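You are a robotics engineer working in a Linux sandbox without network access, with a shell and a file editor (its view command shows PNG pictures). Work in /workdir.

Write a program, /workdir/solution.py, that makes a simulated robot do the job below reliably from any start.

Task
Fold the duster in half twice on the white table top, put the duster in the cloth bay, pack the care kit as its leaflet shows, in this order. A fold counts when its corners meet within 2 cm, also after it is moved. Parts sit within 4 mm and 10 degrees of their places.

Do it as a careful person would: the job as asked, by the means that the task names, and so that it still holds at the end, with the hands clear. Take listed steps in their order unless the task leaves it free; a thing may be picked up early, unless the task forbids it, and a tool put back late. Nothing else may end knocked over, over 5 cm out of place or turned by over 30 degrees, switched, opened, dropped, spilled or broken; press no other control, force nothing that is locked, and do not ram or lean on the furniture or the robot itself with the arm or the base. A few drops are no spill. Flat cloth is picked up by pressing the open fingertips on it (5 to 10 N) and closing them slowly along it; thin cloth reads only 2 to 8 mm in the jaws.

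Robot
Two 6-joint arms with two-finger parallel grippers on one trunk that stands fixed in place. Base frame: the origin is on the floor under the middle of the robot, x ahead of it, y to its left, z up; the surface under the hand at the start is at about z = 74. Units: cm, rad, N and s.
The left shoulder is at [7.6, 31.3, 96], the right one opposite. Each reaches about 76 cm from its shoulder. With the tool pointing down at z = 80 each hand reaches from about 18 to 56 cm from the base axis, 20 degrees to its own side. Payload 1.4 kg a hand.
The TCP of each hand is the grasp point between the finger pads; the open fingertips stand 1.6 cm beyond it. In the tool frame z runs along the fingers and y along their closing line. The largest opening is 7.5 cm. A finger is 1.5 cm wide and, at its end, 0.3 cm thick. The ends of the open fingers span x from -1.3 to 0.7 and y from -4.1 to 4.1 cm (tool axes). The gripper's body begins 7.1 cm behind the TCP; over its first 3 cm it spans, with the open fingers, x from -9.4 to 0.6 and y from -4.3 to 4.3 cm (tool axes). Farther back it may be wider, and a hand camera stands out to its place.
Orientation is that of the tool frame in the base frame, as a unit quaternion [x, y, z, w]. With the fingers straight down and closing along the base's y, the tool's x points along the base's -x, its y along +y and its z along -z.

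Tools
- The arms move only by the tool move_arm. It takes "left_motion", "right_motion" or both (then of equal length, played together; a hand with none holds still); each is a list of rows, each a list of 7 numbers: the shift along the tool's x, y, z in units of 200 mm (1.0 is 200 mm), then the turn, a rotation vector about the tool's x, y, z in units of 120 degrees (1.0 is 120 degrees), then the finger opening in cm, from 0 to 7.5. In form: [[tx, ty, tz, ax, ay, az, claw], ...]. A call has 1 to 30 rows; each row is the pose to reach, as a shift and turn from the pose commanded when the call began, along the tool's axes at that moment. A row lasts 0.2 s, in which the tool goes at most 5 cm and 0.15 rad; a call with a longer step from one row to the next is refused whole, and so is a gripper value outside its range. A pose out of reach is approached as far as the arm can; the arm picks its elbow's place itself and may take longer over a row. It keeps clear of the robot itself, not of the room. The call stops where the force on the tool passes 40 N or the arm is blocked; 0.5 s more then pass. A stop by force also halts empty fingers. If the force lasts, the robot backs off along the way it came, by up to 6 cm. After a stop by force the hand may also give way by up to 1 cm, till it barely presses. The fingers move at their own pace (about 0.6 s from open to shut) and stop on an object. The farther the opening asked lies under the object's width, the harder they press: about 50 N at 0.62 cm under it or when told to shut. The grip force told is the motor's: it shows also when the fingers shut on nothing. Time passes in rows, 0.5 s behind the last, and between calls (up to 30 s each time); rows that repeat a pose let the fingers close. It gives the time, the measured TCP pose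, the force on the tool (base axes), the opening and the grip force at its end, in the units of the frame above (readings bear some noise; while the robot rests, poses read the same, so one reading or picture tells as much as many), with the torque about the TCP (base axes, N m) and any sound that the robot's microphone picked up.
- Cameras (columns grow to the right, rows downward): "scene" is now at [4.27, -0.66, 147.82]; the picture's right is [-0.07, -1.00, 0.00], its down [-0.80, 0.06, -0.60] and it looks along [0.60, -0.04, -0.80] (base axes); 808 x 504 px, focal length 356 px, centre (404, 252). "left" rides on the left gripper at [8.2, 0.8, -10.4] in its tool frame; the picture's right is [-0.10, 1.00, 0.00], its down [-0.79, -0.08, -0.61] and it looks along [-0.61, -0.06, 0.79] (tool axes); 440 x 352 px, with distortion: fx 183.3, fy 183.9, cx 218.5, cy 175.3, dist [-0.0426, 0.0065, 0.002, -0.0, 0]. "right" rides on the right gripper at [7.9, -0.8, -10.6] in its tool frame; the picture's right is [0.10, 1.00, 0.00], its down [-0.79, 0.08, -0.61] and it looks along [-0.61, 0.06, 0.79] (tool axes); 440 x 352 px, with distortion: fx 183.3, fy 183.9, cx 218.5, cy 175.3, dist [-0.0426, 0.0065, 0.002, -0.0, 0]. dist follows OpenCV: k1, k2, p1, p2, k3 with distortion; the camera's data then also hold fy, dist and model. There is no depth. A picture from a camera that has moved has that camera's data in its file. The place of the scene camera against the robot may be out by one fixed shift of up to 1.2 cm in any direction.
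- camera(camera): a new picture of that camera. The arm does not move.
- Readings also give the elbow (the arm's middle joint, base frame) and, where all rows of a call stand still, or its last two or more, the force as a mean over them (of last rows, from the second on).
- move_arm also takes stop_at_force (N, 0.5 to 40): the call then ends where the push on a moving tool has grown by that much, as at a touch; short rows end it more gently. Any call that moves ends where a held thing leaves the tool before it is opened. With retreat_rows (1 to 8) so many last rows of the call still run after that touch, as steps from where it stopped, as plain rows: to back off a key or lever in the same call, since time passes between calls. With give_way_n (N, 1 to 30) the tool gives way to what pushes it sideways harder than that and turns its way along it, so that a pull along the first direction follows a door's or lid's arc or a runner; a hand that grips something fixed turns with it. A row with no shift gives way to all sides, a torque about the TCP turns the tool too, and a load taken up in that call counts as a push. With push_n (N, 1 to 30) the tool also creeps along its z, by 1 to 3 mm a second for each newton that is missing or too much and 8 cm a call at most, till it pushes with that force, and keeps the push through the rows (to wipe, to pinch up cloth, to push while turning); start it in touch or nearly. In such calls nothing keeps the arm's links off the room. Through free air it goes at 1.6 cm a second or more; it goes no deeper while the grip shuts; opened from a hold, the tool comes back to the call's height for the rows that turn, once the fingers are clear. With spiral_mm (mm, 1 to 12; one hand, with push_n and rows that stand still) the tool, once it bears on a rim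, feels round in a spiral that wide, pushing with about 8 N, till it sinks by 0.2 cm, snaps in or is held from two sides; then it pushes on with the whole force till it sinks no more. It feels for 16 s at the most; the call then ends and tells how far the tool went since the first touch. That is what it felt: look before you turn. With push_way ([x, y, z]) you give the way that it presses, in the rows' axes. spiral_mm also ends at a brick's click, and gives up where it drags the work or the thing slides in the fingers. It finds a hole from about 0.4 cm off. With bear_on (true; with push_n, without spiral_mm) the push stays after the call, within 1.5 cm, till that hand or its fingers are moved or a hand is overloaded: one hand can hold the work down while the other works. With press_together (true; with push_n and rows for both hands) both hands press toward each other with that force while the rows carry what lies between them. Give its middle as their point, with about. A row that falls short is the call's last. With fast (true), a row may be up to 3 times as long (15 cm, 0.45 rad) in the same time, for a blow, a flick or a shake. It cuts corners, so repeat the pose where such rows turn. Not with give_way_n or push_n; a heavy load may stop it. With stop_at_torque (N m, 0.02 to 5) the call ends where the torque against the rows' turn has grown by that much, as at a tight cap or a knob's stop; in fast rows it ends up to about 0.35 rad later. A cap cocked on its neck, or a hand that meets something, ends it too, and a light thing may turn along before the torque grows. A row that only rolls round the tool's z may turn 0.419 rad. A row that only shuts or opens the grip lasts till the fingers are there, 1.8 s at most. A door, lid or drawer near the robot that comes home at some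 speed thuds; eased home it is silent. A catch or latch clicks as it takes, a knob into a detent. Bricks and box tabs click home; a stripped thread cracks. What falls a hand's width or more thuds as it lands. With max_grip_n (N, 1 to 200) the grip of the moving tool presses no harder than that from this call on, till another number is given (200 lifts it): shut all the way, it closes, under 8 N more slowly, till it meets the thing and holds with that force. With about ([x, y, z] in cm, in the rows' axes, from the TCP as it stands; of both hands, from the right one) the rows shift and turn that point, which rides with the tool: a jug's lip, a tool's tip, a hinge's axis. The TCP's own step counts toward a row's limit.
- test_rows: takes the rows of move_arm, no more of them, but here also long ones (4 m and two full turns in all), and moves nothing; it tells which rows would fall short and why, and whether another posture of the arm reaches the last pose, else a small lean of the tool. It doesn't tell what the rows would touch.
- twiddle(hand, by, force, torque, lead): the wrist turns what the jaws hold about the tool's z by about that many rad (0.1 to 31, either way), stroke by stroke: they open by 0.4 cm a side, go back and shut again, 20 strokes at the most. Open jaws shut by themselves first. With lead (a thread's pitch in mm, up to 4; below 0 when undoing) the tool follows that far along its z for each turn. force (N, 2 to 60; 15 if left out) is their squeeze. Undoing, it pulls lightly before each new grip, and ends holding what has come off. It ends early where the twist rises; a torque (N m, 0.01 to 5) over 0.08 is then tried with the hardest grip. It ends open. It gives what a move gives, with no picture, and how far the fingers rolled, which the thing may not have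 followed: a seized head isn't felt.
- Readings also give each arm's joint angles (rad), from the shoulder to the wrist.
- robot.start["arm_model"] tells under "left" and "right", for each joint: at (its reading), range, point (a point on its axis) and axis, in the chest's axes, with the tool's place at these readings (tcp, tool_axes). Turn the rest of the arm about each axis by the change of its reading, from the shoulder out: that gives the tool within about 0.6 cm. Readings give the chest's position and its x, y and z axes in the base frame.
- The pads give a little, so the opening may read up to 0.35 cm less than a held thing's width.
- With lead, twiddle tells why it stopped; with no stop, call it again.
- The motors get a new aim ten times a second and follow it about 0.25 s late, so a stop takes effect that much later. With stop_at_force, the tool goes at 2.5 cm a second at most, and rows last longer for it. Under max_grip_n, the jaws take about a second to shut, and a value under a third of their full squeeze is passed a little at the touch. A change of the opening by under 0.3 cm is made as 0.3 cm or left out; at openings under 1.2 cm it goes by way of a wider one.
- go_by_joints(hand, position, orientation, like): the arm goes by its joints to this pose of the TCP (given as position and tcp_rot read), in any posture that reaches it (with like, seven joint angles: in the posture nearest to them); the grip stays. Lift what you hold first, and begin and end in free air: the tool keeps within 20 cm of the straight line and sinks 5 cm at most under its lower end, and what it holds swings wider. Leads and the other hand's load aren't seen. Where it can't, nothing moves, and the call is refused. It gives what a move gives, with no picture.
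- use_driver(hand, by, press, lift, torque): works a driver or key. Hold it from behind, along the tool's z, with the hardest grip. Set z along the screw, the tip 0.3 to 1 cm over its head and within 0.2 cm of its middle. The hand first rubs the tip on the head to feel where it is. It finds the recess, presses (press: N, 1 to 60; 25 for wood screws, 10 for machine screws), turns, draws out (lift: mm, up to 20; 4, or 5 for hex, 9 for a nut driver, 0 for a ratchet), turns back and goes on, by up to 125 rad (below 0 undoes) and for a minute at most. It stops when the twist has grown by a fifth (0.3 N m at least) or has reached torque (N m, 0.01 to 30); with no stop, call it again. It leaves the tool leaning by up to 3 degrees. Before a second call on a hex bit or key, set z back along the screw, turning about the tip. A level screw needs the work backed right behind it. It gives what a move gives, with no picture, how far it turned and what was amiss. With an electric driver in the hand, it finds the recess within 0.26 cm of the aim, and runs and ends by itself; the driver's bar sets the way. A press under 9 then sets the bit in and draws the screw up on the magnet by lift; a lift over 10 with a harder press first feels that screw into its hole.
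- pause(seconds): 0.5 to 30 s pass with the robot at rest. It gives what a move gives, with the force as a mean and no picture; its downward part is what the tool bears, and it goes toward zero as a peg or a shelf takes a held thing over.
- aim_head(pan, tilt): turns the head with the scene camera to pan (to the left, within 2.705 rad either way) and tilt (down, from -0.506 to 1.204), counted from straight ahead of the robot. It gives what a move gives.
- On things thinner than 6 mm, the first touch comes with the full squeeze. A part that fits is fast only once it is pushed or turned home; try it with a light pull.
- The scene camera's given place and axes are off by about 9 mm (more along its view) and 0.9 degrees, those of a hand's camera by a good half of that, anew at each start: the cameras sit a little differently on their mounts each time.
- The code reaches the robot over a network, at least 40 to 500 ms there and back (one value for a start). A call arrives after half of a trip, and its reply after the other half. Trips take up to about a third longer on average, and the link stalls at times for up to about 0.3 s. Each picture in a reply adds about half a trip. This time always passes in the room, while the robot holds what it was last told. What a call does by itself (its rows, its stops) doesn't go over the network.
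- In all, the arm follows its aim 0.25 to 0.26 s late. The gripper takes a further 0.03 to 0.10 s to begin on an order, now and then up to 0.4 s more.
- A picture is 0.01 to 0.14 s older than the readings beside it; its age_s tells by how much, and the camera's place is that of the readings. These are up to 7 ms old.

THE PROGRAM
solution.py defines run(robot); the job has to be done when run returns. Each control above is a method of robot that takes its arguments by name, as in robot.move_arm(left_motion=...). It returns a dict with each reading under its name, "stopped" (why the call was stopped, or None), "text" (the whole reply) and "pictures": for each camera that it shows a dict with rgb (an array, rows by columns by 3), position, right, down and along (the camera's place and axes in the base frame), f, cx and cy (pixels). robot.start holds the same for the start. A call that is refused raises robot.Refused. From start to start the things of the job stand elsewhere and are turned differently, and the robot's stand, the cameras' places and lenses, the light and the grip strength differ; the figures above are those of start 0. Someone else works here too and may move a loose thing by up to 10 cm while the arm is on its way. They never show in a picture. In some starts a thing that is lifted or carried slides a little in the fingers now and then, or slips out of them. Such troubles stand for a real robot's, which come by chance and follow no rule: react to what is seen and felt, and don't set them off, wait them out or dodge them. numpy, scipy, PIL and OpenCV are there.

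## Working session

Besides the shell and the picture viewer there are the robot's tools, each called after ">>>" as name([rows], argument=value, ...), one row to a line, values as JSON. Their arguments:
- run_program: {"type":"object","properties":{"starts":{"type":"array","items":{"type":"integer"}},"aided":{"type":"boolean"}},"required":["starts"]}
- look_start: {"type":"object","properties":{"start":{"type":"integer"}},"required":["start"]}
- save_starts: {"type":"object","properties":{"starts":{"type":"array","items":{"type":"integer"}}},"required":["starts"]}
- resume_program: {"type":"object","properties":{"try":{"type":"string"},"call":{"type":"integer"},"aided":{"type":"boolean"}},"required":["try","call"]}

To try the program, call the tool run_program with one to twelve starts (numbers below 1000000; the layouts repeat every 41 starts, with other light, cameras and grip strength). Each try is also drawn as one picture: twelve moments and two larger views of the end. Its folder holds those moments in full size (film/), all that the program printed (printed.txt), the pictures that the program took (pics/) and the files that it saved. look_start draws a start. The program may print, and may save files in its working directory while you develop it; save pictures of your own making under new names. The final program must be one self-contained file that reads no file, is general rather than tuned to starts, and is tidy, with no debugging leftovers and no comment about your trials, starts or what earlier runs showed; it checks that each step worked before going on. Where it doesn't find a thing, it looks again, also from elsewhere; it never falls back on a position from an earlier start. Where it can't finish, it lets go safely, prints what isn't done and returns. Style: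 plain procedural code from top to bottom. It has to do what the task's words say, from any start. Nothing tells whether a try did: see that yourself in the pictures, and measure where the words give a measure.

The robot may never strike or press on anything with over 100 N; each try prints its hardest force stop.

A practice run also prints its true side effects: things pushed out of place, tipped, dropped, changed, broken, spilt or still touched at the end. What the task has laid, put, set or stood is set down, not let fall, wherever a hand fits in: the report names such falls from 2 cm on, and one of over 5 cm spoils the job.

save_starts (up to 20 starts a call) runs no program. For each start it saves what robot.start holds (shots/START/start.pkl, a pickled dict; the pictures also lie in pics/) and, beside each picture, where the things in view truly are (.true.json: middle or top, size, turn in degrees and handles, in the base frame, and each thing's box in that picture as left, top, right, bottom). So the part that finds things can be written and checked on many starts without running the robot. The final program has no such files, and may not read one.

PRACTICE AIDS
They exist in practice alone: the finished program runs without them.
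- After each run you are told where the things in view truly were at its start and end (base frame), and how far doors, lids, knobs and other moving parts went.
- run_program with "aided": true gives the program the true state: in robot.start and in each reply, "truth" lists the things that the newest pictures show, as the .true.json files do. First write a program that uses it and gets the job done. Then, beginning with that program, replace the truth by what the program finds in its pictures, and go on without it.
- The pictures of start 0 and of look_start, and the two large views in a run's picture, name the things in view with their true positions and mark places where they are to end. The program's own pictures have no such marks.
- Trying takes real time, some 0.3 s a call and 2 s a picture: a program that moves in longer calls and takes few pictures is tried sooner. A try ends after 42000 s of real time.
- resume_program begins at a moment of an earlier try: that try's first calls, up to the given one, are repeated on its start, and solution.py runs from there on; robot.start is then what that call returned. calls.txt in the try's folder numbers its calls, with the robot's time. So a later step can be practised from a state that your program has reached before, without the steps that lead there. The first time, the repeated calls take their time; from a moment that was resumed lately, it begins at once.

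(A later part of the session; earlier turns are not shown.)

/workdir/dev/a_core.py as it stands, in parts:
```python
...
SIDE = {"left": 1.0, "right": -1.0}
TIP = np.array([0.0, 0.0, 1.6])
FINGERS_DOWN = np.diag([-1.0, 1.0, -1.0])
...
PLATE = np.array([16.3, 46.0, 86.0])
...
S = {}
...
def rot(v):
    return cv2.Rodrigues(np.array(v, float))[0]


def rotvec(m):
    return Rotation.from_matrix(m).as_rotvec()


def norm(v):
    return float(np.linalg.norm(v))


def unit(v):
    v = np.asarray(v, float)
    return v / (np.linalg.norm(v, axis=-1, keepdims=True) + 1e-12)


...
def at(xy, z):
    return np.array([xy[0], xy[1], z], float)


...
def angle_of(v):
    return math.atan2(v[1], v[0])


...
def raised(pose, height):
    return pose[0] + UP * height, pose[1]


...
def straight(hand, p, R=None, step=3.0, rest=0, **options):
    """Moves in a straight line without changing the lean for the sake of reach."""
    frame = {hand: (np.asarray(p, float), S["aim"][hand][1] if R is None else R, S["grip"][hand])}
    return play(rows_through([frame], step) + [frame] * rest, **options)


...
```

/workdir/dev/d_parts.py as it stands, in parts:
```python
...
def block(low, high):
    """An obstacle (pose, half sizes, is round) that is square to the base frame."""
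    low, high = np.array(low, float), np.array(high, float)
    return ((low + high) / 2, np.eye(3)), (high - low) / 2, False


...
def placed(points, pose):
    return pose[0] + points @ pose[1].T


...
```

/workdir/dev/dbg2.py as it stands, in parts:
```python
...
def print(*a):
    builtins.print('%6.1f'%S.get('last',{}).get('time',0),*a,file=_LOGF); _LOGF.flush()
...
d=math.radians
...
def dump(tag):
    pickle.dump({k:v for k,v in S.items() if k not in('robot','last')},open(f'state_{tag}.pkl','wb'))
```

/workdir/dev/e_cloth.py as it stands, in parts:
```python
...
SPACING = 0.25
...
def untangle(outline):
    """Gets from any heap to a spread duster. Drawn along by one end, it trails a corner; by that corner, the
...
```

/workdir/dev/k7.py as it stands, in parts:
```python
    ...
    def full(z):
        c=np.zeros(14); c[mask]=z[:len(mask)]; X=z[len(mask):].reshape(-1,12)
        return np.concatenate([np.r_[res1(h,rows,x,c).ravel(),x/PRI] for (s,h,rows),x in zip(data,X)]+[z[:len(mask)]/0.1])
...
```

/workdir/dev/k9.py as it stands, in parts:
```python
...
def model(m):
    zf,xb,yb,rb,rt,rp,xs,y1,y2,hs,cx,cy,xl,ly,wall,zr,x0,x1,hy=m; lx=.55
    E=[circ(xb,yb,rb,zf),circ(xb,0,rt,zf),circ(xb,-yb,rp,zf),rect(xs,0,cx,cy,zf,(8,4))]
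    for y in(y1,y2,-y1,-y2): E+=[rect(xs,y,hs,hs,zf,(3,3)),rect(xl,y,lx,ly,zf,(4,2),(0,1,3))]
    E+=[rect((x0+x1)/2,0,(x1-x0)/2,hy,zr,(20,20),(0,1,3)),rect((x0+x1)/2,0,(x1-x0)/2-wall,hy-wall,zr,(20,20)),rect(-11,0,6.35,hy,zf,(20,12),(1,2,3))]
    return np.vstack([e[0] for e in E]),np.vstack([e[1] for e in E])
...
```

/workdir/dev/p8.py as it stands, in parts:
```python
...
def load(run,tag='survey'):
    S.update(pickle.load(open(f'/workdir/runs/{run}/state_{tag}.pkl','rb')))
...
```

View /tmp/m.png

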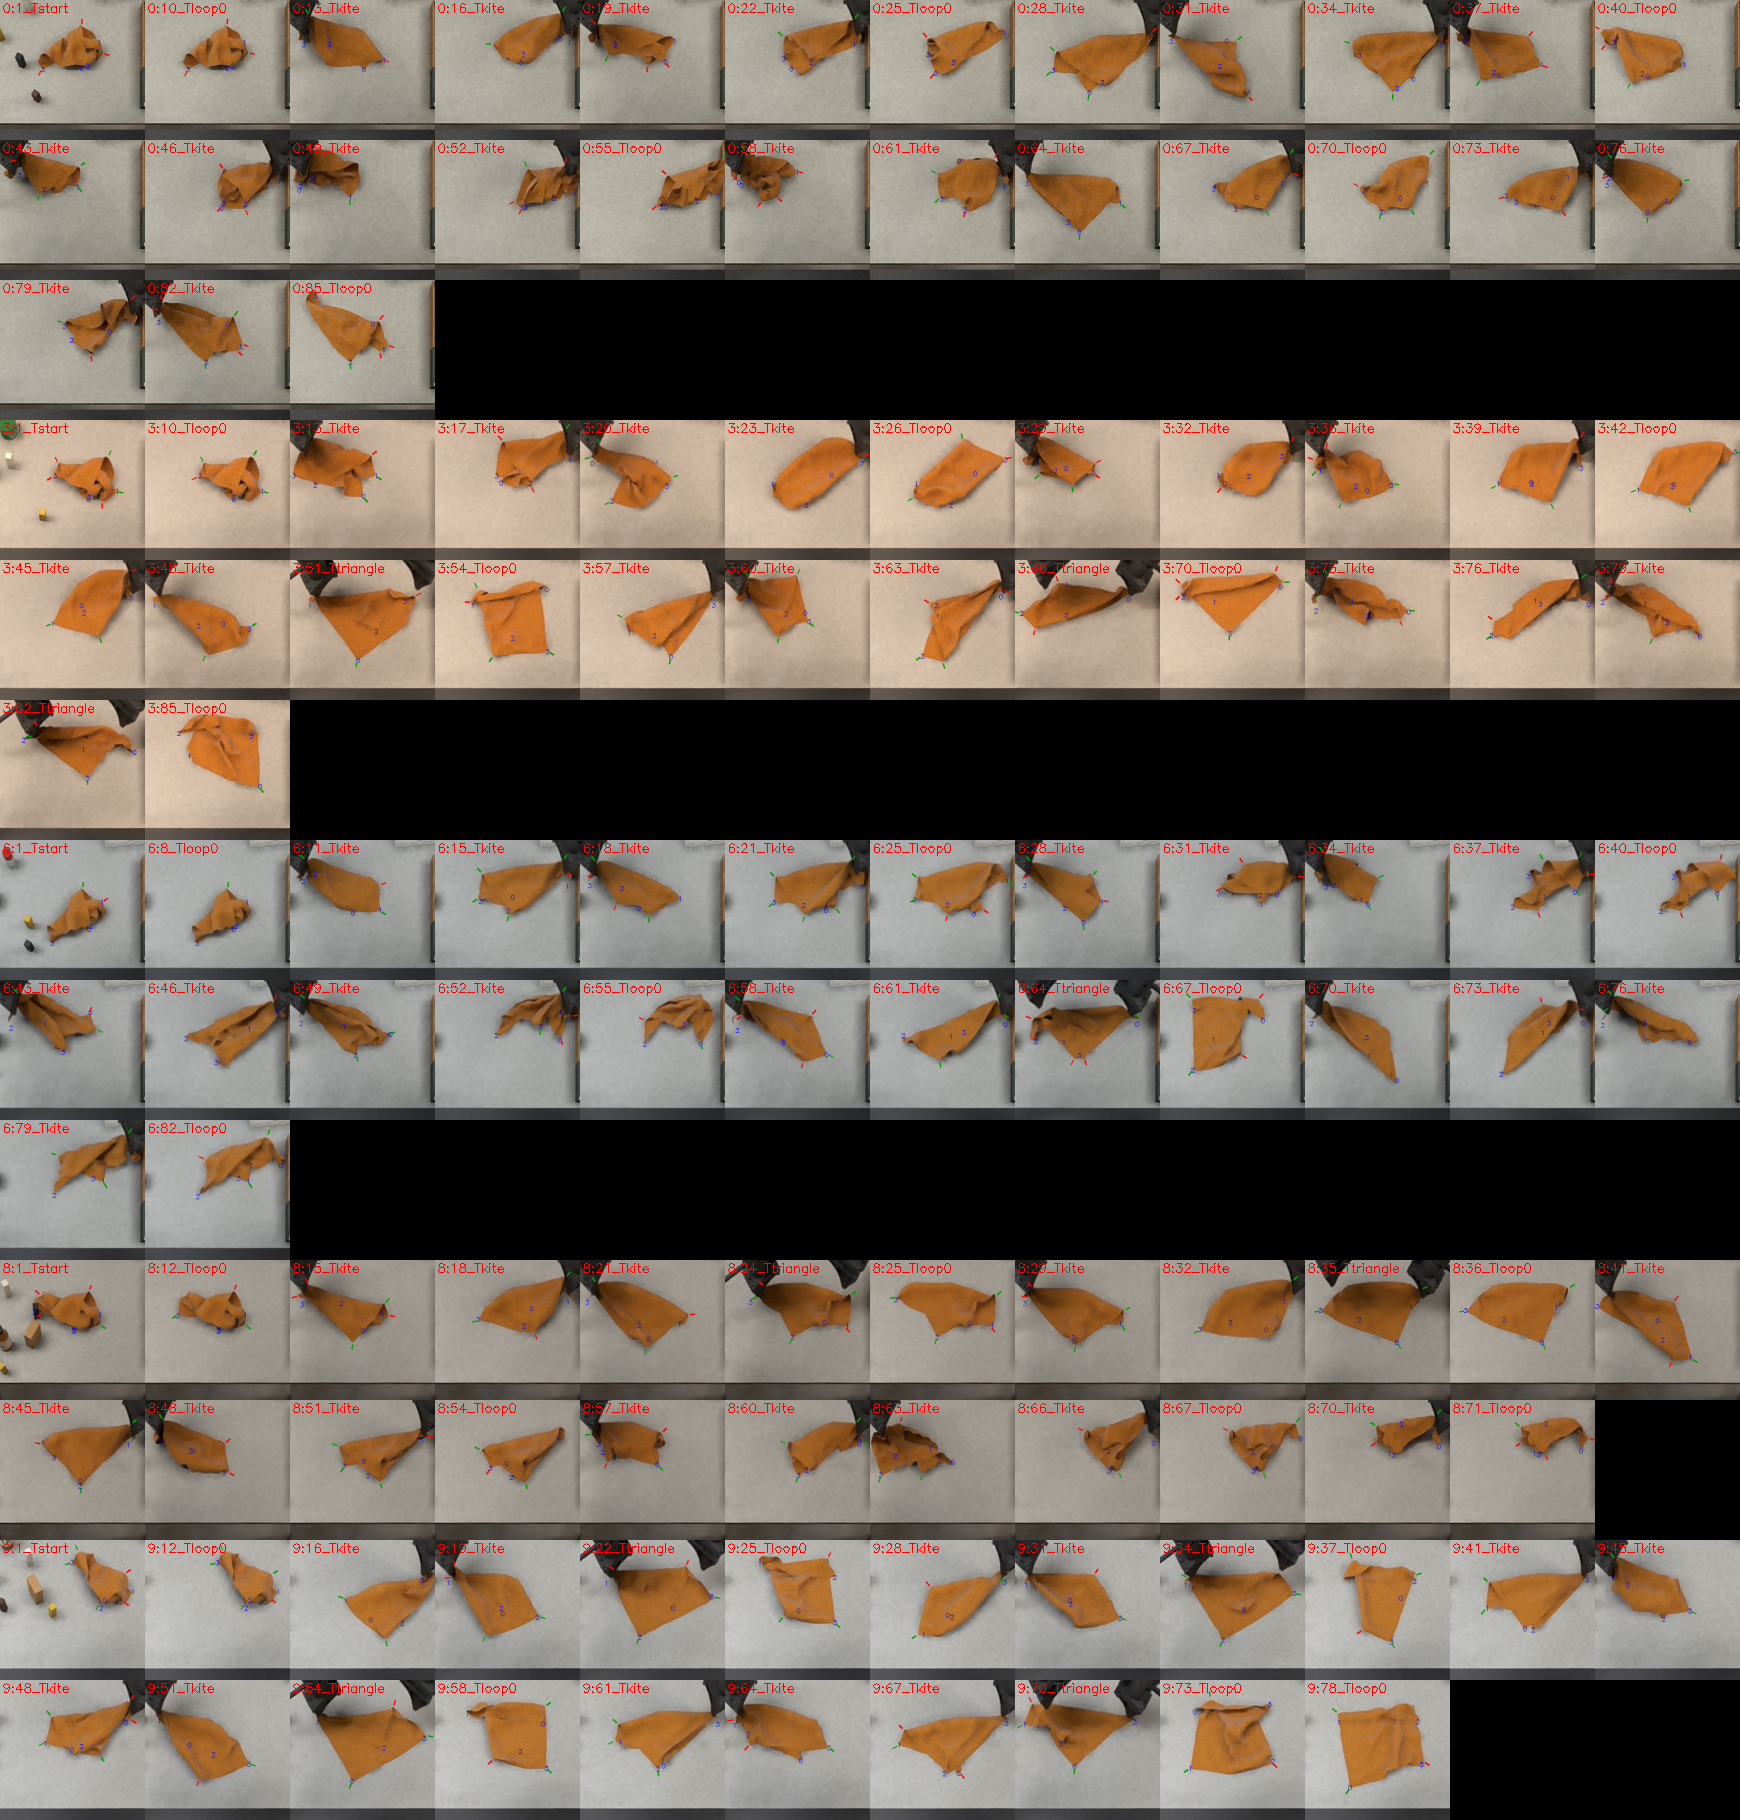

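```bash
mkdir -p /workdir/sim; cd /workdir/sim; nproc; cat > speed.py <<'E'
import mujoco, numpy as np, time, sys
def xml(n=17, dt=0.002, young=2e4, selfc='auto', it=20, solver='CG'):
    return f'''<mujoco><option timestep="{dt}" integrator="implicitfast" solver="{solver}" iterations="{it}" tolerance="1e-5" jacobian="sparse" density="1.2" viscosity="0.00002"/>
<size memory="200M"/>
<worldbody><geom type="plane" size="2 2 .1" friction="0.4"/>
<flexcomp name="c" type="grid" count="{n} {n} 1" spacing="{0.285/(n-1)} {0.285/(n-1)} 0.01" pos="0 0 0.2" euler="70 20 10" radius="0.001" dim="2" mass="0.02">
<edge equality="true" damping="0.001" solref="{2*dt} 1" solimp="0.95 0.99 0.001"/>
<elasticity young="{young}" poisson="0" thickness="0.001" elastic2d="bend"/>
<contact selfcollide="{selfc}" internal="false" condim="3" friction="0.4" solref="{2*dt} 1" solimp="0.95 0.99 0.001"/>
</flexcomp></worldbody></mujoco>'''
for kw in (dict(), dict(dt=0.004), dict(dt=0.004,selfc='none'), dict(dt=0.004,selfc='sap'), dict(dt=0.004,selfc='bvh')):
    m=mujoco.MjModel.from_xml_string(xml(**kw)); d=mujoco.MjData(m)
    t=time.time()
    while d.time<1.5: mujoco.mj_step(m,d)
    print(kw,'x real %.2f'%((time.time()-t)/1.5),'ncon',d.ncon,'z',d.flexvert_xpos[:,2].max())
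E
timeout 500 python3 speed.py
```

```text
2WARNING: Nan, Inf or huge value in QACC at DOF 5. The simulation is unstable. Time = 0.2180.
```

```bash
cd /workdir/sim; rm -f MUJOCO_LOG.TXT; sed -i 's/ damping="0.001"//; s/ density="1.2" viscosity="0.00002"//; s/while d.time<1.5: mujoco.mj_step(m,d)/mujoco.mj_step(m,d,int(1.5\/m.opt.timestep))/' speed.py; sed -i "s/'z',d.flexvert_xpos\[:,2\].max())/'z',d.flexvert_xpos[:,2].max(),d.time,flush=True)/" speed.py; timeout 120 python3 speed.py
```

```text
{} x real 6.20 ncon 0 z 0.3061691845216861 0.08600000000000006
{'dt': 0.004} x real 4.37 ncon 100 z 2.1344991512305795 0.2880000000000002
{'dt': 0.004, 'selfc': 'none'} x real 0.14 ncon 50 z 0.010732936193854924 1.500000000000001
{'dt': 0.004, 'selfc': 'sap'} x real 4.43 ncon 100 z 2.1344991512305795 0.2880000000000002
{'dt': 0.004, 'selfc': 'bvh'} x real 5.46 ncon 0 z 0.29828235646949985 0.09600000000000006WARNING: Nan, Inf or huge value in QACC at DOF 530. The simulation is unstable. Time = 0.2020.

WARNING: Nan, Inf or huge value in QACC at DOF 264. The simulation is unstable. Time = 0.4040.

WARNING: Nan, Inf or huge value in QACC at DOF 264. The simulation is unstable. Time = 0.4040.

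WARNING: Nan, Inf or huge value in QACC at DOF 807. The simulation is unstable. Time = 0.4680.
```

```bash
cd /workdir/sim; rm -f MUJOCO_LOG.TXT; cat > speed.py <<'E'
import mujoco, numpy as np, time, sys
def xml(n=17, dt=0.004, young=2e4, selfc='auto', it=50, solver='CG', r=0.001, tc=0.01, imp="0.9 0.95 0.001", integ='implicitfast', damp=1e-4):
    return f'''<mujoco><option timestep="{dt}" integrator="{integ}" solver="{solver}" iterations="{it}" tolerance="1e-7" jacobian="sparse"/>
<size memory="200M"/>
<worldbody><geom type="plane" size="2 2 .1" friction="0.4"/>
<flexcomp name="c" type="grid" count="{n} {n} 1" spacing="{0.285/(n-1)} {0.285/(n-1)} 0.01" pos="0 0 0.15" euler="70 20 10" radius="{r}" dim="2" mass="0.02">
<edge equality="true" solref="{2*dt} 1" solimp="0.95 0.99 0.001"/>
<elasticity young="{young}" poisson="0" thickness="0.001" elastic2d="bend"/>
<contact selfcollide="{selfc}" internal="false" condim="3" friction="0.4" solref="{tc} 1" solimp="{imp}"/>
</flexcomp></worldbody></mujoco>''', damp
for kw in (dict(), dict(integ='Euler'), dict(r=0.002), dict(solver='Newton',it=10), dict(dt=0.002,tc=0.005), dict(damp=4e-4)):
    x,damp=xml(**kw); m=mujoco.MjModel.from_xml_string(x); m.dof_damping[:]=damp; d=mujoco.MjData(m)
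    t=time.time(); mx=0
    for k in range(int(1.2/m.opt.timestep)):
        mujoco.mj_step(m,d); mx=max(mx,d.ncon)
        if time.time()-t>15 or np.abs(d.qvel).max()>30: break
    print(kw,'x real %.2f'%((time.time()-t)/d.time),'ncon',mx,'z',d.flexvert_xpos[:,2].max().round(3),d.time,np.abs(d.qvel).max().round(2),flush=True)
E
timeout 120 python3 speed.py; python3 -c "import mujoco;print(mujoco.mjMAXCONPAIR)"; pip list 2>/dev/null | grep -i -E "numba|jax|torch|cython|warp|taichi|cffi|llvm"
```

```text
{} x real 0.35 ncon 100 z 0.004 1.2000000000000008 0.24
{'integ': 'Euler'} x real 0.32 ncon 100 z 0.007 1.2000000000000008 0.34
{'r': 0.002} x real 0.32 ncon 100 z 0.013 1.2000000000000008 0.3
{'solver': 'Newton', 'it': 10} x real 1.41 ncon 100 z 0.008 1.2000000000000008 0.24
{'dt': 0.002, 'tc': 0.005} x real 0.63 ncon 100 z 0.003 1.2000000000000008 0.22
{'damp': 0.0004} x real 0.35 ncon 100 z 0.017 1.2000000000000008 0.26
50
```

```bash
cd /workdir/sim; cat > cl.py <<'E'
"""Own small cloth model (pinned vertices instead of fingers), cm outside."""
import mujoco, numpy as np, cv2, math, time
from scipy.spatial.transform import Rotation as Ro
N=17; L=28.5; H=L/(N-1)
IJ=np.array([(i,j) for i in range(N) for j in range(N)]); MAT=IJ*H-L/2
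def tris(i0=0,i1=N-1,j0=0,j1=N-1):
    T=[]
    for i in range(i0,i1):
        for j in range(j0,j1):
            a,b,c,e=i*N+j,(i+1)*N+j,(i+1)*N+j+1,i*N+j+1
            T+=[(a,b,c),(a,c,e)] if not ALT or (i+j)%2==0 else [(a,b,e),(b,c,e)]
    return np.array(T)
ALT=False
CORN=[0,(N-1)*N,N*N-1,N-1]
def build(young=3e4,dt=0.004,mu=0.6,mut=0.4,damp=1.5,imp=0.95,r=0.001):
    m0=0.02/N/N
    bodies=''.join(f'<body name="v{k}" pos="{x/100} {y/100} 0"><joint type="slide" axis="1 0 0"/><joint type="slide" axis="0 1 0"/><joint type="slide" axis="0 0 1"/><inertial pos="0 0 0" mass="{m0}" diaginertia="1e-9 1e-9 1e-9"/></body>' for k,(x,y) in enumerate(MAT))
    def flex(name,T,inner):
        ids,loc=np.unique(T,return_inverse=True)
        return f'<flex name="{name}" dim="2" radius="{r}" body="{" ".join("v%d"%i for i in ids)}" vertex="{"0 0 0 "*len(ids)}" element="{" ".join(map(str,loc.ravel()))}">{inner}</flex>'
    fl=flex('c',tris(),f'<contact contype="0" conaffinity="0" selfcollide="none" internal="false"/><elasticity young="{young}" poisson="0" thickness="0.001" elastic2d="bend"/>')
    for k,(a,b) in enumerate([(0,0),(0,8),(8,0),(8,8)]):
        fl+=flex(f'p{k}',tris(a,a+8,b,b+8),f'<contact selfcollide="auto" internal="false" condim="3" friction="{mu}" solref="0.01 1" solimp="0.9 0.95 0.001"/>')
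    eq=''.join(f'<connect body1="v{k}" anchor="0 0 0" active="false" solref="0.008 1" solimp="0.99 0.99 0.001"/>' for k in range(N*N))
    x=f'''<mujoco><option timestep="{dt}" integrator="Euler" solver="CG" iterations="30" tolerance="1e-7" jacobian="sparse"/><size memory="300M"/>
<worldbody><geom type="plane" size="2 2 .1" friction="{mut}" priority="1" solref="0.01 1"/>{bodies}</worldbody><deformable>{fl}</deformable>
<equality>{eq}<flex flex="c" solref="{2*dt} 1" solimp="{imp} {imp} 0.001"/></equality></mujoco>'''
    m=mujoco.MjModel.from_xml_string(x); m.dof_damping[:]=damp*m0
    return m
def tool(yaw=0,pitch=0,roll=0): return Ro.from_euler('ZYX',[yaw,-pitch,roll]).as_matrix()   # x heading, y closing, z up
class Sim:
    def __init__(s,**kw): s.m=build(**kw); s.d=mujoco.MjData(s.m); s.h={}; s.set(np.c_[MAT,np.full(N*N,.1)])
    def set(s,X):
        mujoco.mj_resetData(s.m,s.d); s.d.qpos[:]=((X-np.c_[MAT,np.zeros(N*N)])/100).ravel(); s.h={}
    @property
    def X(s): return s.d.qpos.reshape(-1,3)*100+np.c_[MAT,np.zeros(N*N)]
    def apply(s):
        s.d.eq_active[:N*N]=0
        for g in s.h.values():
            s.d.eq_active[g['ids']]=1; s.m.eq_data[g['ids'],3:6]=(g['p']+g['loc']@tool(*g['a']).T)/100
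    def wait(s,t):
        s.apply(); mujoco.mj_step(s.m,s.d,max(1,int(round(t/s.m.opt.timestep))))
        if not np.abs(s.d.qvel).max()<30: raise RuntimeError('blown')
    def grip(s,hand,spot,yaw,w=5.4,all_layers=False):
        X=s.X; p=np.array([*spot,0.]); Q=(X-p)@tool(yaw)
        near=(np.abs(Q[:,0])<1.05)&(np.abs(Q[:,1])<w/2+.5)
        if not near.any(): return False
        if not all_layers:
            k=np.nonzero(near)[0]; seed=k[np.argmax(Q[k,2]-0.25*np.abs(Q[k,1]))]
            near&=np.linalg.norm(MAT-MAT[seed],axis=1)<w/2+1.6
        ids=np.nonzero(near)[0]; q=Q[ids]; mid=(q[:,1].max()+q[:,1].min())/2; mid=q[np.argmin(np.abs(q[:,1]-mid)),1]
        u=q[:,1]-mid; half=np.abs(u).max()
        g=s.h[hand]=dict(ids=ids,p=p,a=np.array([yaw,0.,0.]),loc=q)
        for th in np.linspace(0,1.45,40):
            f=th/1.45; g['loc']=np.c_[q[:,0],mid*(1-f)+u*np.cos(th),q[:,2]*(1-f)+.15*f+(half-np.abs(u))*np.sin(th)]; s.wait(.016)
        return True
    def move(s,ways,v=15.,hook=None):
        """ways: hand -> list of (x,y,z,yaw[,pitch[,roll]])"""
        for goals in zip(*ways.values()):
            G={h:np.r_[g,np.zeros(6-len(g))] for h,g in zip(ways,goals)}; A={h:np.r_[s.h[h]['p'],s.h[h]['a']] for h in ways}
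            T=max(max(np.linalg.norm((G[h]-A[h])[:3])/v,np.abs(G[h]-A[h])[3:].max()/(v/12)) for h in ways); n=max(1,int(T/.008))
            for k in range(1,n+1):
                for h in ways: c=A[h]+(G[h]-A[h])*k/n; s.h[h]['p'],s.h[h]['a']=c[:3],c[3:]
                s.wait(.008)
            if hook: hook()
    def drop(s,*hands):
        for h in hands or list(s.h): s.h.pop(h)
        s.wait(.6)
T=tris()
def mask(X,k=4):
    lo=X[:,:2].min(0)-2; P=((X[:,:2]-lo)*k*16).astype(np.int32); im=np.zeros((int(np.ptp(X[:,1])*k)+4*k,int(np.ptp(X[:,0])*k)+4*k),np.uint8)
    for t in P[T]: cv2.fillConvexPoly(im,t,1,8,4)
    return im,lo
def opened(X): return mask(X)[0].sum()/16/(L+.25)**2
def draw(X,view='top',k=3.5,size=170,tag='',marks=()):
    A={'top':[[0,-1,0],[-1,0,0],[0,0,1]],'front':[[0,-1,0],[0,0,-1],[-1,0,0]],'side':[[1,0,0],[0,0,-1],[0,-1,0]]}[view]
    Q=X@np.array(A,float).T; c=(Q.max(0)+Q.min(0))/2; Q=Q-c; im=np.full((size,size,3),225,np.uint8); P=Q[:,:2]*k+size/2
    n=np.cross(Q[T[:,1]]-Q[T[:,0]],Q[T[:,2]]-Q[T[:,0]]); n/=np.linalg.norm(n,axis=1,keepdims=True)
    for t in np.argsort(Q[T][:,:,2].mean(1)):
        sh=.45+.55*abs(n[t]@[.3,.3,.9]); col=np.array((40,130,235) if n[t,2]<0 else (200,150,70))*sh
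        cv2.fillConvexPoly(im,(P[T[t]]*16).astype(np.int32),col.tolist(),8,4)
    for i,c_ in enumerate(CORN): cv2.putText(im,str(i),(int(P[c_,0])-4,int(P[c_,1])+4),0,.4,(0,0,0),1)
    for q in marks:
        u=((np.array([q[0],q[1],q[2] if len(q)>2 else 0.])@np.array(A,float).T-c)[:2]*k+size/2).astype(int); cv2.drawMarker(im,tuple(map(int,u)),(0,140,0),0,7,1)
    cv2.putText(im,tag,(2,11),0,.38,(0,0,200),1); im[-1]=im[:,-1]=0
    return im
def sheet(rows,f='/tmp/m.png'):
    R=[np.hstack(r) for r in rows]; W=max(r.shape[1] for r in R); cv2.imwrite(f,np.vstack([np.pad(r,((0,0),(0,W-r.shape[1]),(0,0))) for r in R]))
E
cat > x1.py <<'E'
from cl import *
from multiprocessing import Pool
def job(a):
    young,c,turn=a
    s=Sim(young=young); t=time.time(); s.wait(.1); row=[]
    tip=s.X[CORN[c],:2]; inw=-tip/np.linalg.norm(tip); yaw=math.atan2(inw[1],inw[0]); p=tip+2.9*inw
    s.grip('a',p,yaw); s.move({'a':[(*p,8,yaw),(0,0,28,yaw),(0,0,41,yaw)]},20); s.move({'a':[(0,0,41,0,.3)]},20); s.wait(.5)
    row+=[draw(s.X,v,tag=f'{young:.0e} c{c} {v}') for v in('front','side','top')]; X=s.X; h=dict(s.h['a'])
    for turn in (0,1.7,3.14):
        for path in ([(4,35),(39,4),(43,2)],[(2,37),(12,35),(22,30),(50,4),(56,2)]):
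            s.set(X); s.h['a']=dict(h); u=np.array([math.cos(turn),math.sin(turn)])
            s.move({'a':[(*(u*x),z,0,.3) for x,z in path]},17); s.drop(); row.append(draw(s.X,tag='t%.1f n%d %.2f'%(turn,len(path),opened(s.X))))
    print(a,time.time()-t,flush=True)
    return row
with Pool(2) as P: sheet(P.map(job,[(y,c,0) for y in (1e4,5e4,2e5) for c in (0,1)]))
E
timeout 550 python3 x1.py
```

```text
(10000.0, 1, 0) 11.263141632080078
(10000.0, 0, 0) 17.899508953094482
(50000.0, 0, 0) 12.783343315124512
(50000.0, 1, 0) 9.213611125946045
(200000.0, 1, 0) 7.479742765426636
(200000.0, 0, 0) 13.108229398727417WARNING: flex 'p0' is not rigid and has no equality constraints or passive forces
Element name 'p0', id 1, line 2

WARNING: flex 'p1' is not rigid and has no equality constraints or passive forces
Element name 'p1', id 2, line 2

WARNING: flex 'p2' is not rigid and has no equality constraints or passive forces
Element name 'p2', id 3, line 2

WARNING: flex 'p3' is not rigid and has no equality constraints or passive forces
Element name 'p3', id 4, line 2

WARNING: flex 'p0' is not rigid and has no equality constraints or passive forces
Element name 'p0', id 1, line 2

WARNING: flex 'p1' is not rigid and has no equality constraints or passive forces
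Element name 'p1', id 2, line 2

WARNING: flex 'p2' is not rigid and has no equality constraints or passive forces
Element name 'p2', id 3, line 2

WARNING: flex 'p3' is not rigid and has no equality constraints or passive forces
Element name 'p3', id 4, line 2

WARNING: flex 'p0' is not rigid and has no equality constraints or passive forces
Element name 'p0', id 1, line 2

WARNING: flex 'p1' is not rigid and has no equality constraints or passive forces
Element name 'p1', id 2, line 2

WARNING: flex 'p2' is not rigid and has no equality constraints or passive forces
Element name 'p2', id 3, line 2

WARNING: flex 'p3' is not rigid and has no equality constraints or passive forces
Element name 'p3', id 4, line 2

WARNING: flex 'p0' is not rigid and has no equality constraints or passive forces
Element name 'p0', id 1, line 2

WARNING: flex 'p1' is not rigid and has no equality constraints or passive forces
Element name 'p1', id 2, line 2

WARNING: flex 'p2' is not rigid and has no equality constraints or passive forces
Element name 'p2', id 3, line 2

WARNING: flex 'p3' is not rigid and has no equality constraints or passive forces
Element name 'p3', id 4, line 2

WARNING: flex 'p0' is not rigid and has no equality constraints or passive forces
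Element name 'p0', id 1, line 2

WARNING: flex 'p1' is not rigid and has no equality constraints or passive forces
Element name 'p1', id 2, line 2

WARNING: flex 'p2' is not rigid and has no equality constraints or passive forces
Element name 'p2', id 3, line 2

WARNING: flex 'p3' is not rigid and has no equality constraints or passive forces
Element name 'p3', id 4, line 2

WARNING: flex 'p0' is not rigid and has no equality constraints or passive forces
Element name 'p0', id 1, line 2

WARNING: flex 'p1' is not rigid and has no equality constraints or passive forces
Element name 'p1', id 2, line 2

WARNING: flex 'p2' is not rigid and has no equality constraints or passive forces
Element name 'p2', id 3, line 2

WARNING: flex 'p3' is not rigid and has no equality constraints or passive forces
Element name 'p3', id 4, line 2
```

View /tmp/m.png

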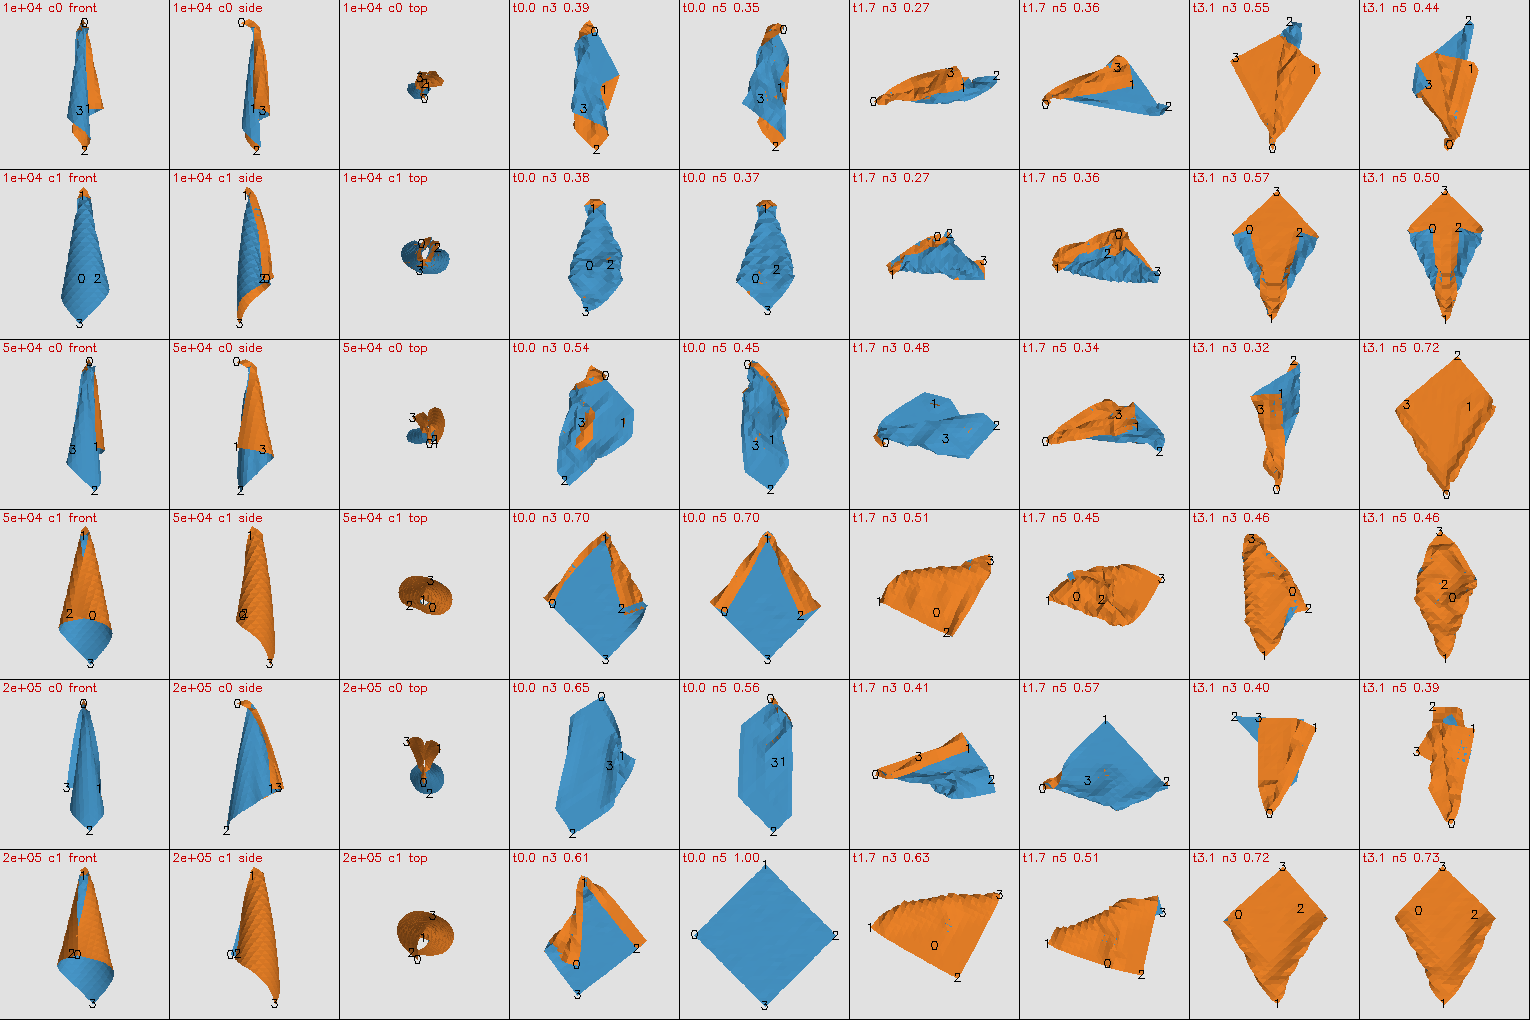

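```bash
cd /workdir/sim
sed -i 's/^N=17; L=28.5/mujoco.set_mju_user_warning(lambda s: None)\nN=17; L=28.5/' cl.py
cat > back.py <<'E'
"""Runs the strategy code of dev/ on the own cloth model."""
import cl, pickle, os, warnings, builtins
warnings.filterwarnings('ignore')
for _f in ('a_core','b_cal','c_see','d_parts','e_cloth'): exec(open(f'/workdir/dev/{_f}.py').read())
W={}
def print(*a): W['log'].append('%5.0f '%W['t']+' '.join(map(str,a)))
np.set_printoptions(suppress=True,precision=1,linewidth=200)
def keep(*a,**k): pass
def st(*a): pass
def watch(*a): pass
def look(h): return None
def has_room(hand,pose,spare=0.7): return pose[0][0]>23
def with_room(hand,pose): return pose
def obstacles(without=()): return {'plate':block((-20,-PLATE[1],78),PLATE-[0.5,0,0.5])}
def XX(): return W['sim'].X+[0,0,74]
def tr(): return XX()[cl.CORN].round(1).tolist()
def dists():
    C=XX()[cl.CORN]; return [round(norm(C[i]-C[j]),1) for i,j in((0,1),(1,2),(2,3),(3,0),(0,2),(1,3))]
def pairs(a): return ''
def near_corner(p):
    E=XX()[cl.CORN,:2]-p; i=int(np.linalg.norm(E,axis=1).argmin()); return i,E[i].round(1)
def shot(tag,view='top',marks=()): W['pics'].append(cl.draw(W['sim'].X,view,k=W.get('k',2.8),size=W.get('size',130),tag=tag[:12]+' %.2f'%cl.opened(W['sim'].X),marks=marks))
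def setup(X,zone=(25,-3),seed=0,**kw):
    sim=cl.Sim(**kw); sim.set(X); W.update(sim=sim,log=[],pics=[],t=0.,rng=np.random.default_rng(seed),gap={h:7.5 for h in SIDE},grips=0)
    eye=(np.zeros(3),np.eye(3)); rest={h:(np.array([22.,52*s,100.]),tool(.9*s,.1)) for h,s in SIDE.items()}
    S.update(fix={h:dict(base=eye,tool=eye,joints=np.zeros(6)) for h in SIDE},aim=dict(rest),pose=dict(rest),grip={h:7.5 for h in SIDE},zone=np.array(zone,float),table=np.array([56.,zone[1]]),parts={},duster=None)
    sim.wait(.1)
def gap(hand): return W['gap'][hand]
def resync(*hands):
    for h in hands: S['aim'][h]=S['pose'][h]
def _frame(pose): return placed(TIP,pose)-[0,0,74], pose[1]@FINGERS_DOWN
def _apply(sim=None):
    s=W['sim']; s.d.eq_active[:cl.N**2]=0
    for g in s.h.values(): s.d.eq_active[g['ids']]=1; s.m.eq_data[g['ids'],3:6]=(g['p']+g['loc']@(g['R'] if 'R' in g else cl.tool(*g['a'])).T)/100
cl.Sim.apply=_apply
def play(frames,**o):
    sim=W['sim']; last=None
    for frame in frames+[frames[-1]]*2:
        for h,(p,R,w) in frame.items():
            S['aim'][h]=(p,R); S['grip'][h]=w
            if w>0.5 and h in sim.h: sim.h.pop(h); W['awake']=5
            if w>0: W['gap'][h]=w
        goal={h:S['aim'][h] for h in SIDE}
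        if len(sim.h)==2:
            a,b=(sim.h[h] for h in SIDE); P=[_frame(goal[h]) for h in SIDE]
            A=P[0][0]+a['loc']@P[0][1].T; B=P[1][0]+b['loc']@P[1][1].T
            over=(np.linalg.norm(A[:,None]-B,axis=2)-1.01*np.linalg.norm(cl.MAT[a['ids']][:,None]-cl.MAT[b['ids']],axis=2)).max()
            if over>0:
                u=unit(P[0][0]-P[1][0]); goal={h:(goal[h][0]-u*s*over/2,goal[h][1]) for h,s in SIDE.items()}
        if sim.h or W.get('awake',0)>0:
            W['awake']=W.get('awake',0)-1; W['t']+=.2
            turns={h:rotvec(S['pose'][h][1].T@goal[h][1]) for h in sim.h}
            for k in range(1,26):
                for h,g in sim.h.items():
                    p0,R0=S['pose'][h]; g['p'],g['R']=_frame((p0+(goal[h][0]-p0)*k/25,R0@rot(turns[h]*k/25)))
                sim.wait(.008)
        S['pose'].update(goal)
    return True
def park(*hands):
    for h in hands:
        if h not in W['sim'].h: S['aim'][h]=S['pose'][h]=(np.array([22.,52*SIDE[h],100.]),tool(.9*SIDE[h],.1))
def take_cloth(hand,outline,pose,opening):
    if pose is None: print('no pose',hand); raise LostHold
    sim=W['sim']; p=pose[0]+at(W['rng'].normal(0,.3,2),0); pose=(p,pose[1]); spot=placed(TIP,pose)[:2]; yaw=angle_of(pose[1][:2,1])-math.pi/2
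    outside=min(cv2.pointPolygonTest(np.float32(outline),tuple(spot+s*pose[1][:2,1]*opening/2),True) for s in(1,-1))
    W['grips']+=1; W['t']+=14
    if not sim.grip(hand,spot,yaw,opening,all_layers=outside<-.7 or W['rng'].random()<.25): print('missed'); raise LostHold
    g=sim.h[hand]; F=_frame(pose); g['loc']=(g['p']+g['loc']@cl.tool(*g['a']).T-F[0])@F[1]; g['p'],g['R']=F
    M=cl.MAT[g['ids']]; W['gap'][hand]=.2 if np.linalg.norm(M[:,None]-M,axis=2).max()<opening+3 else .34
    S['aim'][hand]=S['pose'][hand]=pose; S['grip'][hand]=0
    straight(hand,*raised(pose,3.0),step=2.0)
    return spot
def cloth_outline(view=None,middle=None,reach=None,z=None):
    im,lo=cl.mask(W['sim'].X,8)
    c=max(cv2.findContours(np.uint8(cv2.GaussianBlur(np.float32(im),(0,0),2.0)>.5),cv2.RETR_EXTERNAL,cv2.CHAIN_APPROX_NONE)[0],key=cv2.contourArea)
    points=c[:,0]/8+lo; points=points if cv2.contourArea(c,oriented=True)>0 else points[::-1]
    points=sum(np.roll(points,shift,0) for shift in(-1,0,1))/3
    way=np.append(0,np.cumsum(np.linalg.norm(np.diff(points,axis=0),axis=1)))
    return np.stack([np.interp(np.arange(0,way[-1],SPACING),way,column) for column in points.T],1)
def see_cloth(tag=''):
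    shot(tag); return cloth_outline()
def make_heap(seed):
    rng=np.random.default_rng(seed); setup(np.c_[cl.MAT,np.full(cl.N**2,.1)],young=1e5); s=W['sim']
    p=rng.uniform(-12,12,2); yaw=rng.uniform(-3,3); s.grip('a',p,yaw); s.move({'a':[(*p,8,yaw),(0,0,36,yaw)]},25)
    s.move({'a':[(*rng.normal(0,3,2),18,yaw),(*rng.normal(0,5,2),5,yaw+rng.normal(0,.6))]},25); s.drop(); s.wait(.5)
    X=s.X; X[:,:2]=(X[:,:2]-X[:,:2].mean(0))+[43,-6]+rng.normal(0,2.5,2); return X
def heaps():
    if not os.path.exists('/workdir/sim/heaps.pkl'): pickle.dump([make_heap(k) for k in range(60)],open('/workdir/sim/heaps.pkl','wb'))
    return pickle.load(open('/workdir/sim/heaps.pkl','rb'))
def batch(job,args,show=12,logs=0):
    from multiprocessing import Pool
    global _job
    def _job(a):
        try: r=job(a)
        except (LostHold,Failed,RuntimeError) as e: r=repr(e); print('EXC',r); shot('exc')
        return r,W['log'],W['pics']
    _job.__qualname__='_job'; _job.__module__=__name__
    with Pool(2) as P: out=P.map(_job,args,1)
    cl.sheet([p[:14] for _,_,p in out[:show] if p])
    for a,(r,log,_) in list(zip(args,out))[:logs]: builtins.print('==',a,r); builtins.print('\n'.join(log))
    return out
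YOUNG=(6e4,1e5,1.6e5)
E
cat > x2.py <<'E'
exec(open('back.py').read())
import time; t=time.time(); H=heaps()
def job(k):
    setup(H[k],seed=k,young=YOUNG[k%3])
    untangle(see_cloth('heap')); see_cloth('end'); return round(cl.opened(W['sim'].X),2)
out=batch(job,range(12)); builtins.print([o[0] for o in out],time.time()-t)
for o in out: builtins.print([l.split('length')[1][:15] for l in o[1] if 'length' in l])
E
timeout 570 python3 x2.py
```

```text
[np.float64(0.63), 'LostHold()', np.float64(0.81), 'LostHold()', 'LostHold()', np.float64(0.51), np.float64(0.35), 'LostHold()', 'LostHold()', 'LostHold()', 'LostHold()', np.float64(0.58)] 277.2027175426483
[' 35.6 flaw 0.06', ' 22.6 flaw 0.08']
[' 24.0 flaw 0.14', ' 29.7 flaw 2.09', ' 28.4 flaw 0.28', ' 26.7 flaw 0.27']
[' 29.0 flaw 0.07', ' 34.4 flaw 0.07', ' 25.3 flaw 0.13']
[' 21.9 flaw 0.54', ' 21.6 flaw 0.33', ' 27.6 flaw 0.15', ' 32.1 flaw 0.76']
[' 20.1 flaw 0.95', ' 25.5 flaw 0.64', ' 30.1 flaw 0.72', ' 31.3 flaw 2.11']
[' 21.7 flaw 0.15', ' 34.1 flaw 0.47', ' 20.1 flaw 0.07']
[' 27.5 flaw 0.16', ' 34.1 flaw 1.48', ' 31.6 flaw 0.09']
[' 15.9 flaw 0.97', ' 16.6 flaw 1.72', ' 22.5 flaw 1.67', ' 27.9 flaw 0.14']
[' 23.2 flaw 0.71', ' 26.2 flaw 0.10', ' 30.3 flaw 0.28', ' 22.6 flaw 0.07']
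[' 20.2 flaw 0.84', ' 25.0 flaw 0.37', ' 23.4 flaw 0.08', ' 24.0 flaw 1.46']
[' 25.2 flaw 0.11', ' 32.5 flaw 1.32', ' 33.2 flaw 0.09', ' 25.1 flaw 1.05']
[' 24.1 flaw 0.99', ' 33.7 flaw 0.05', ' 20.5 flaw 0.06']
```

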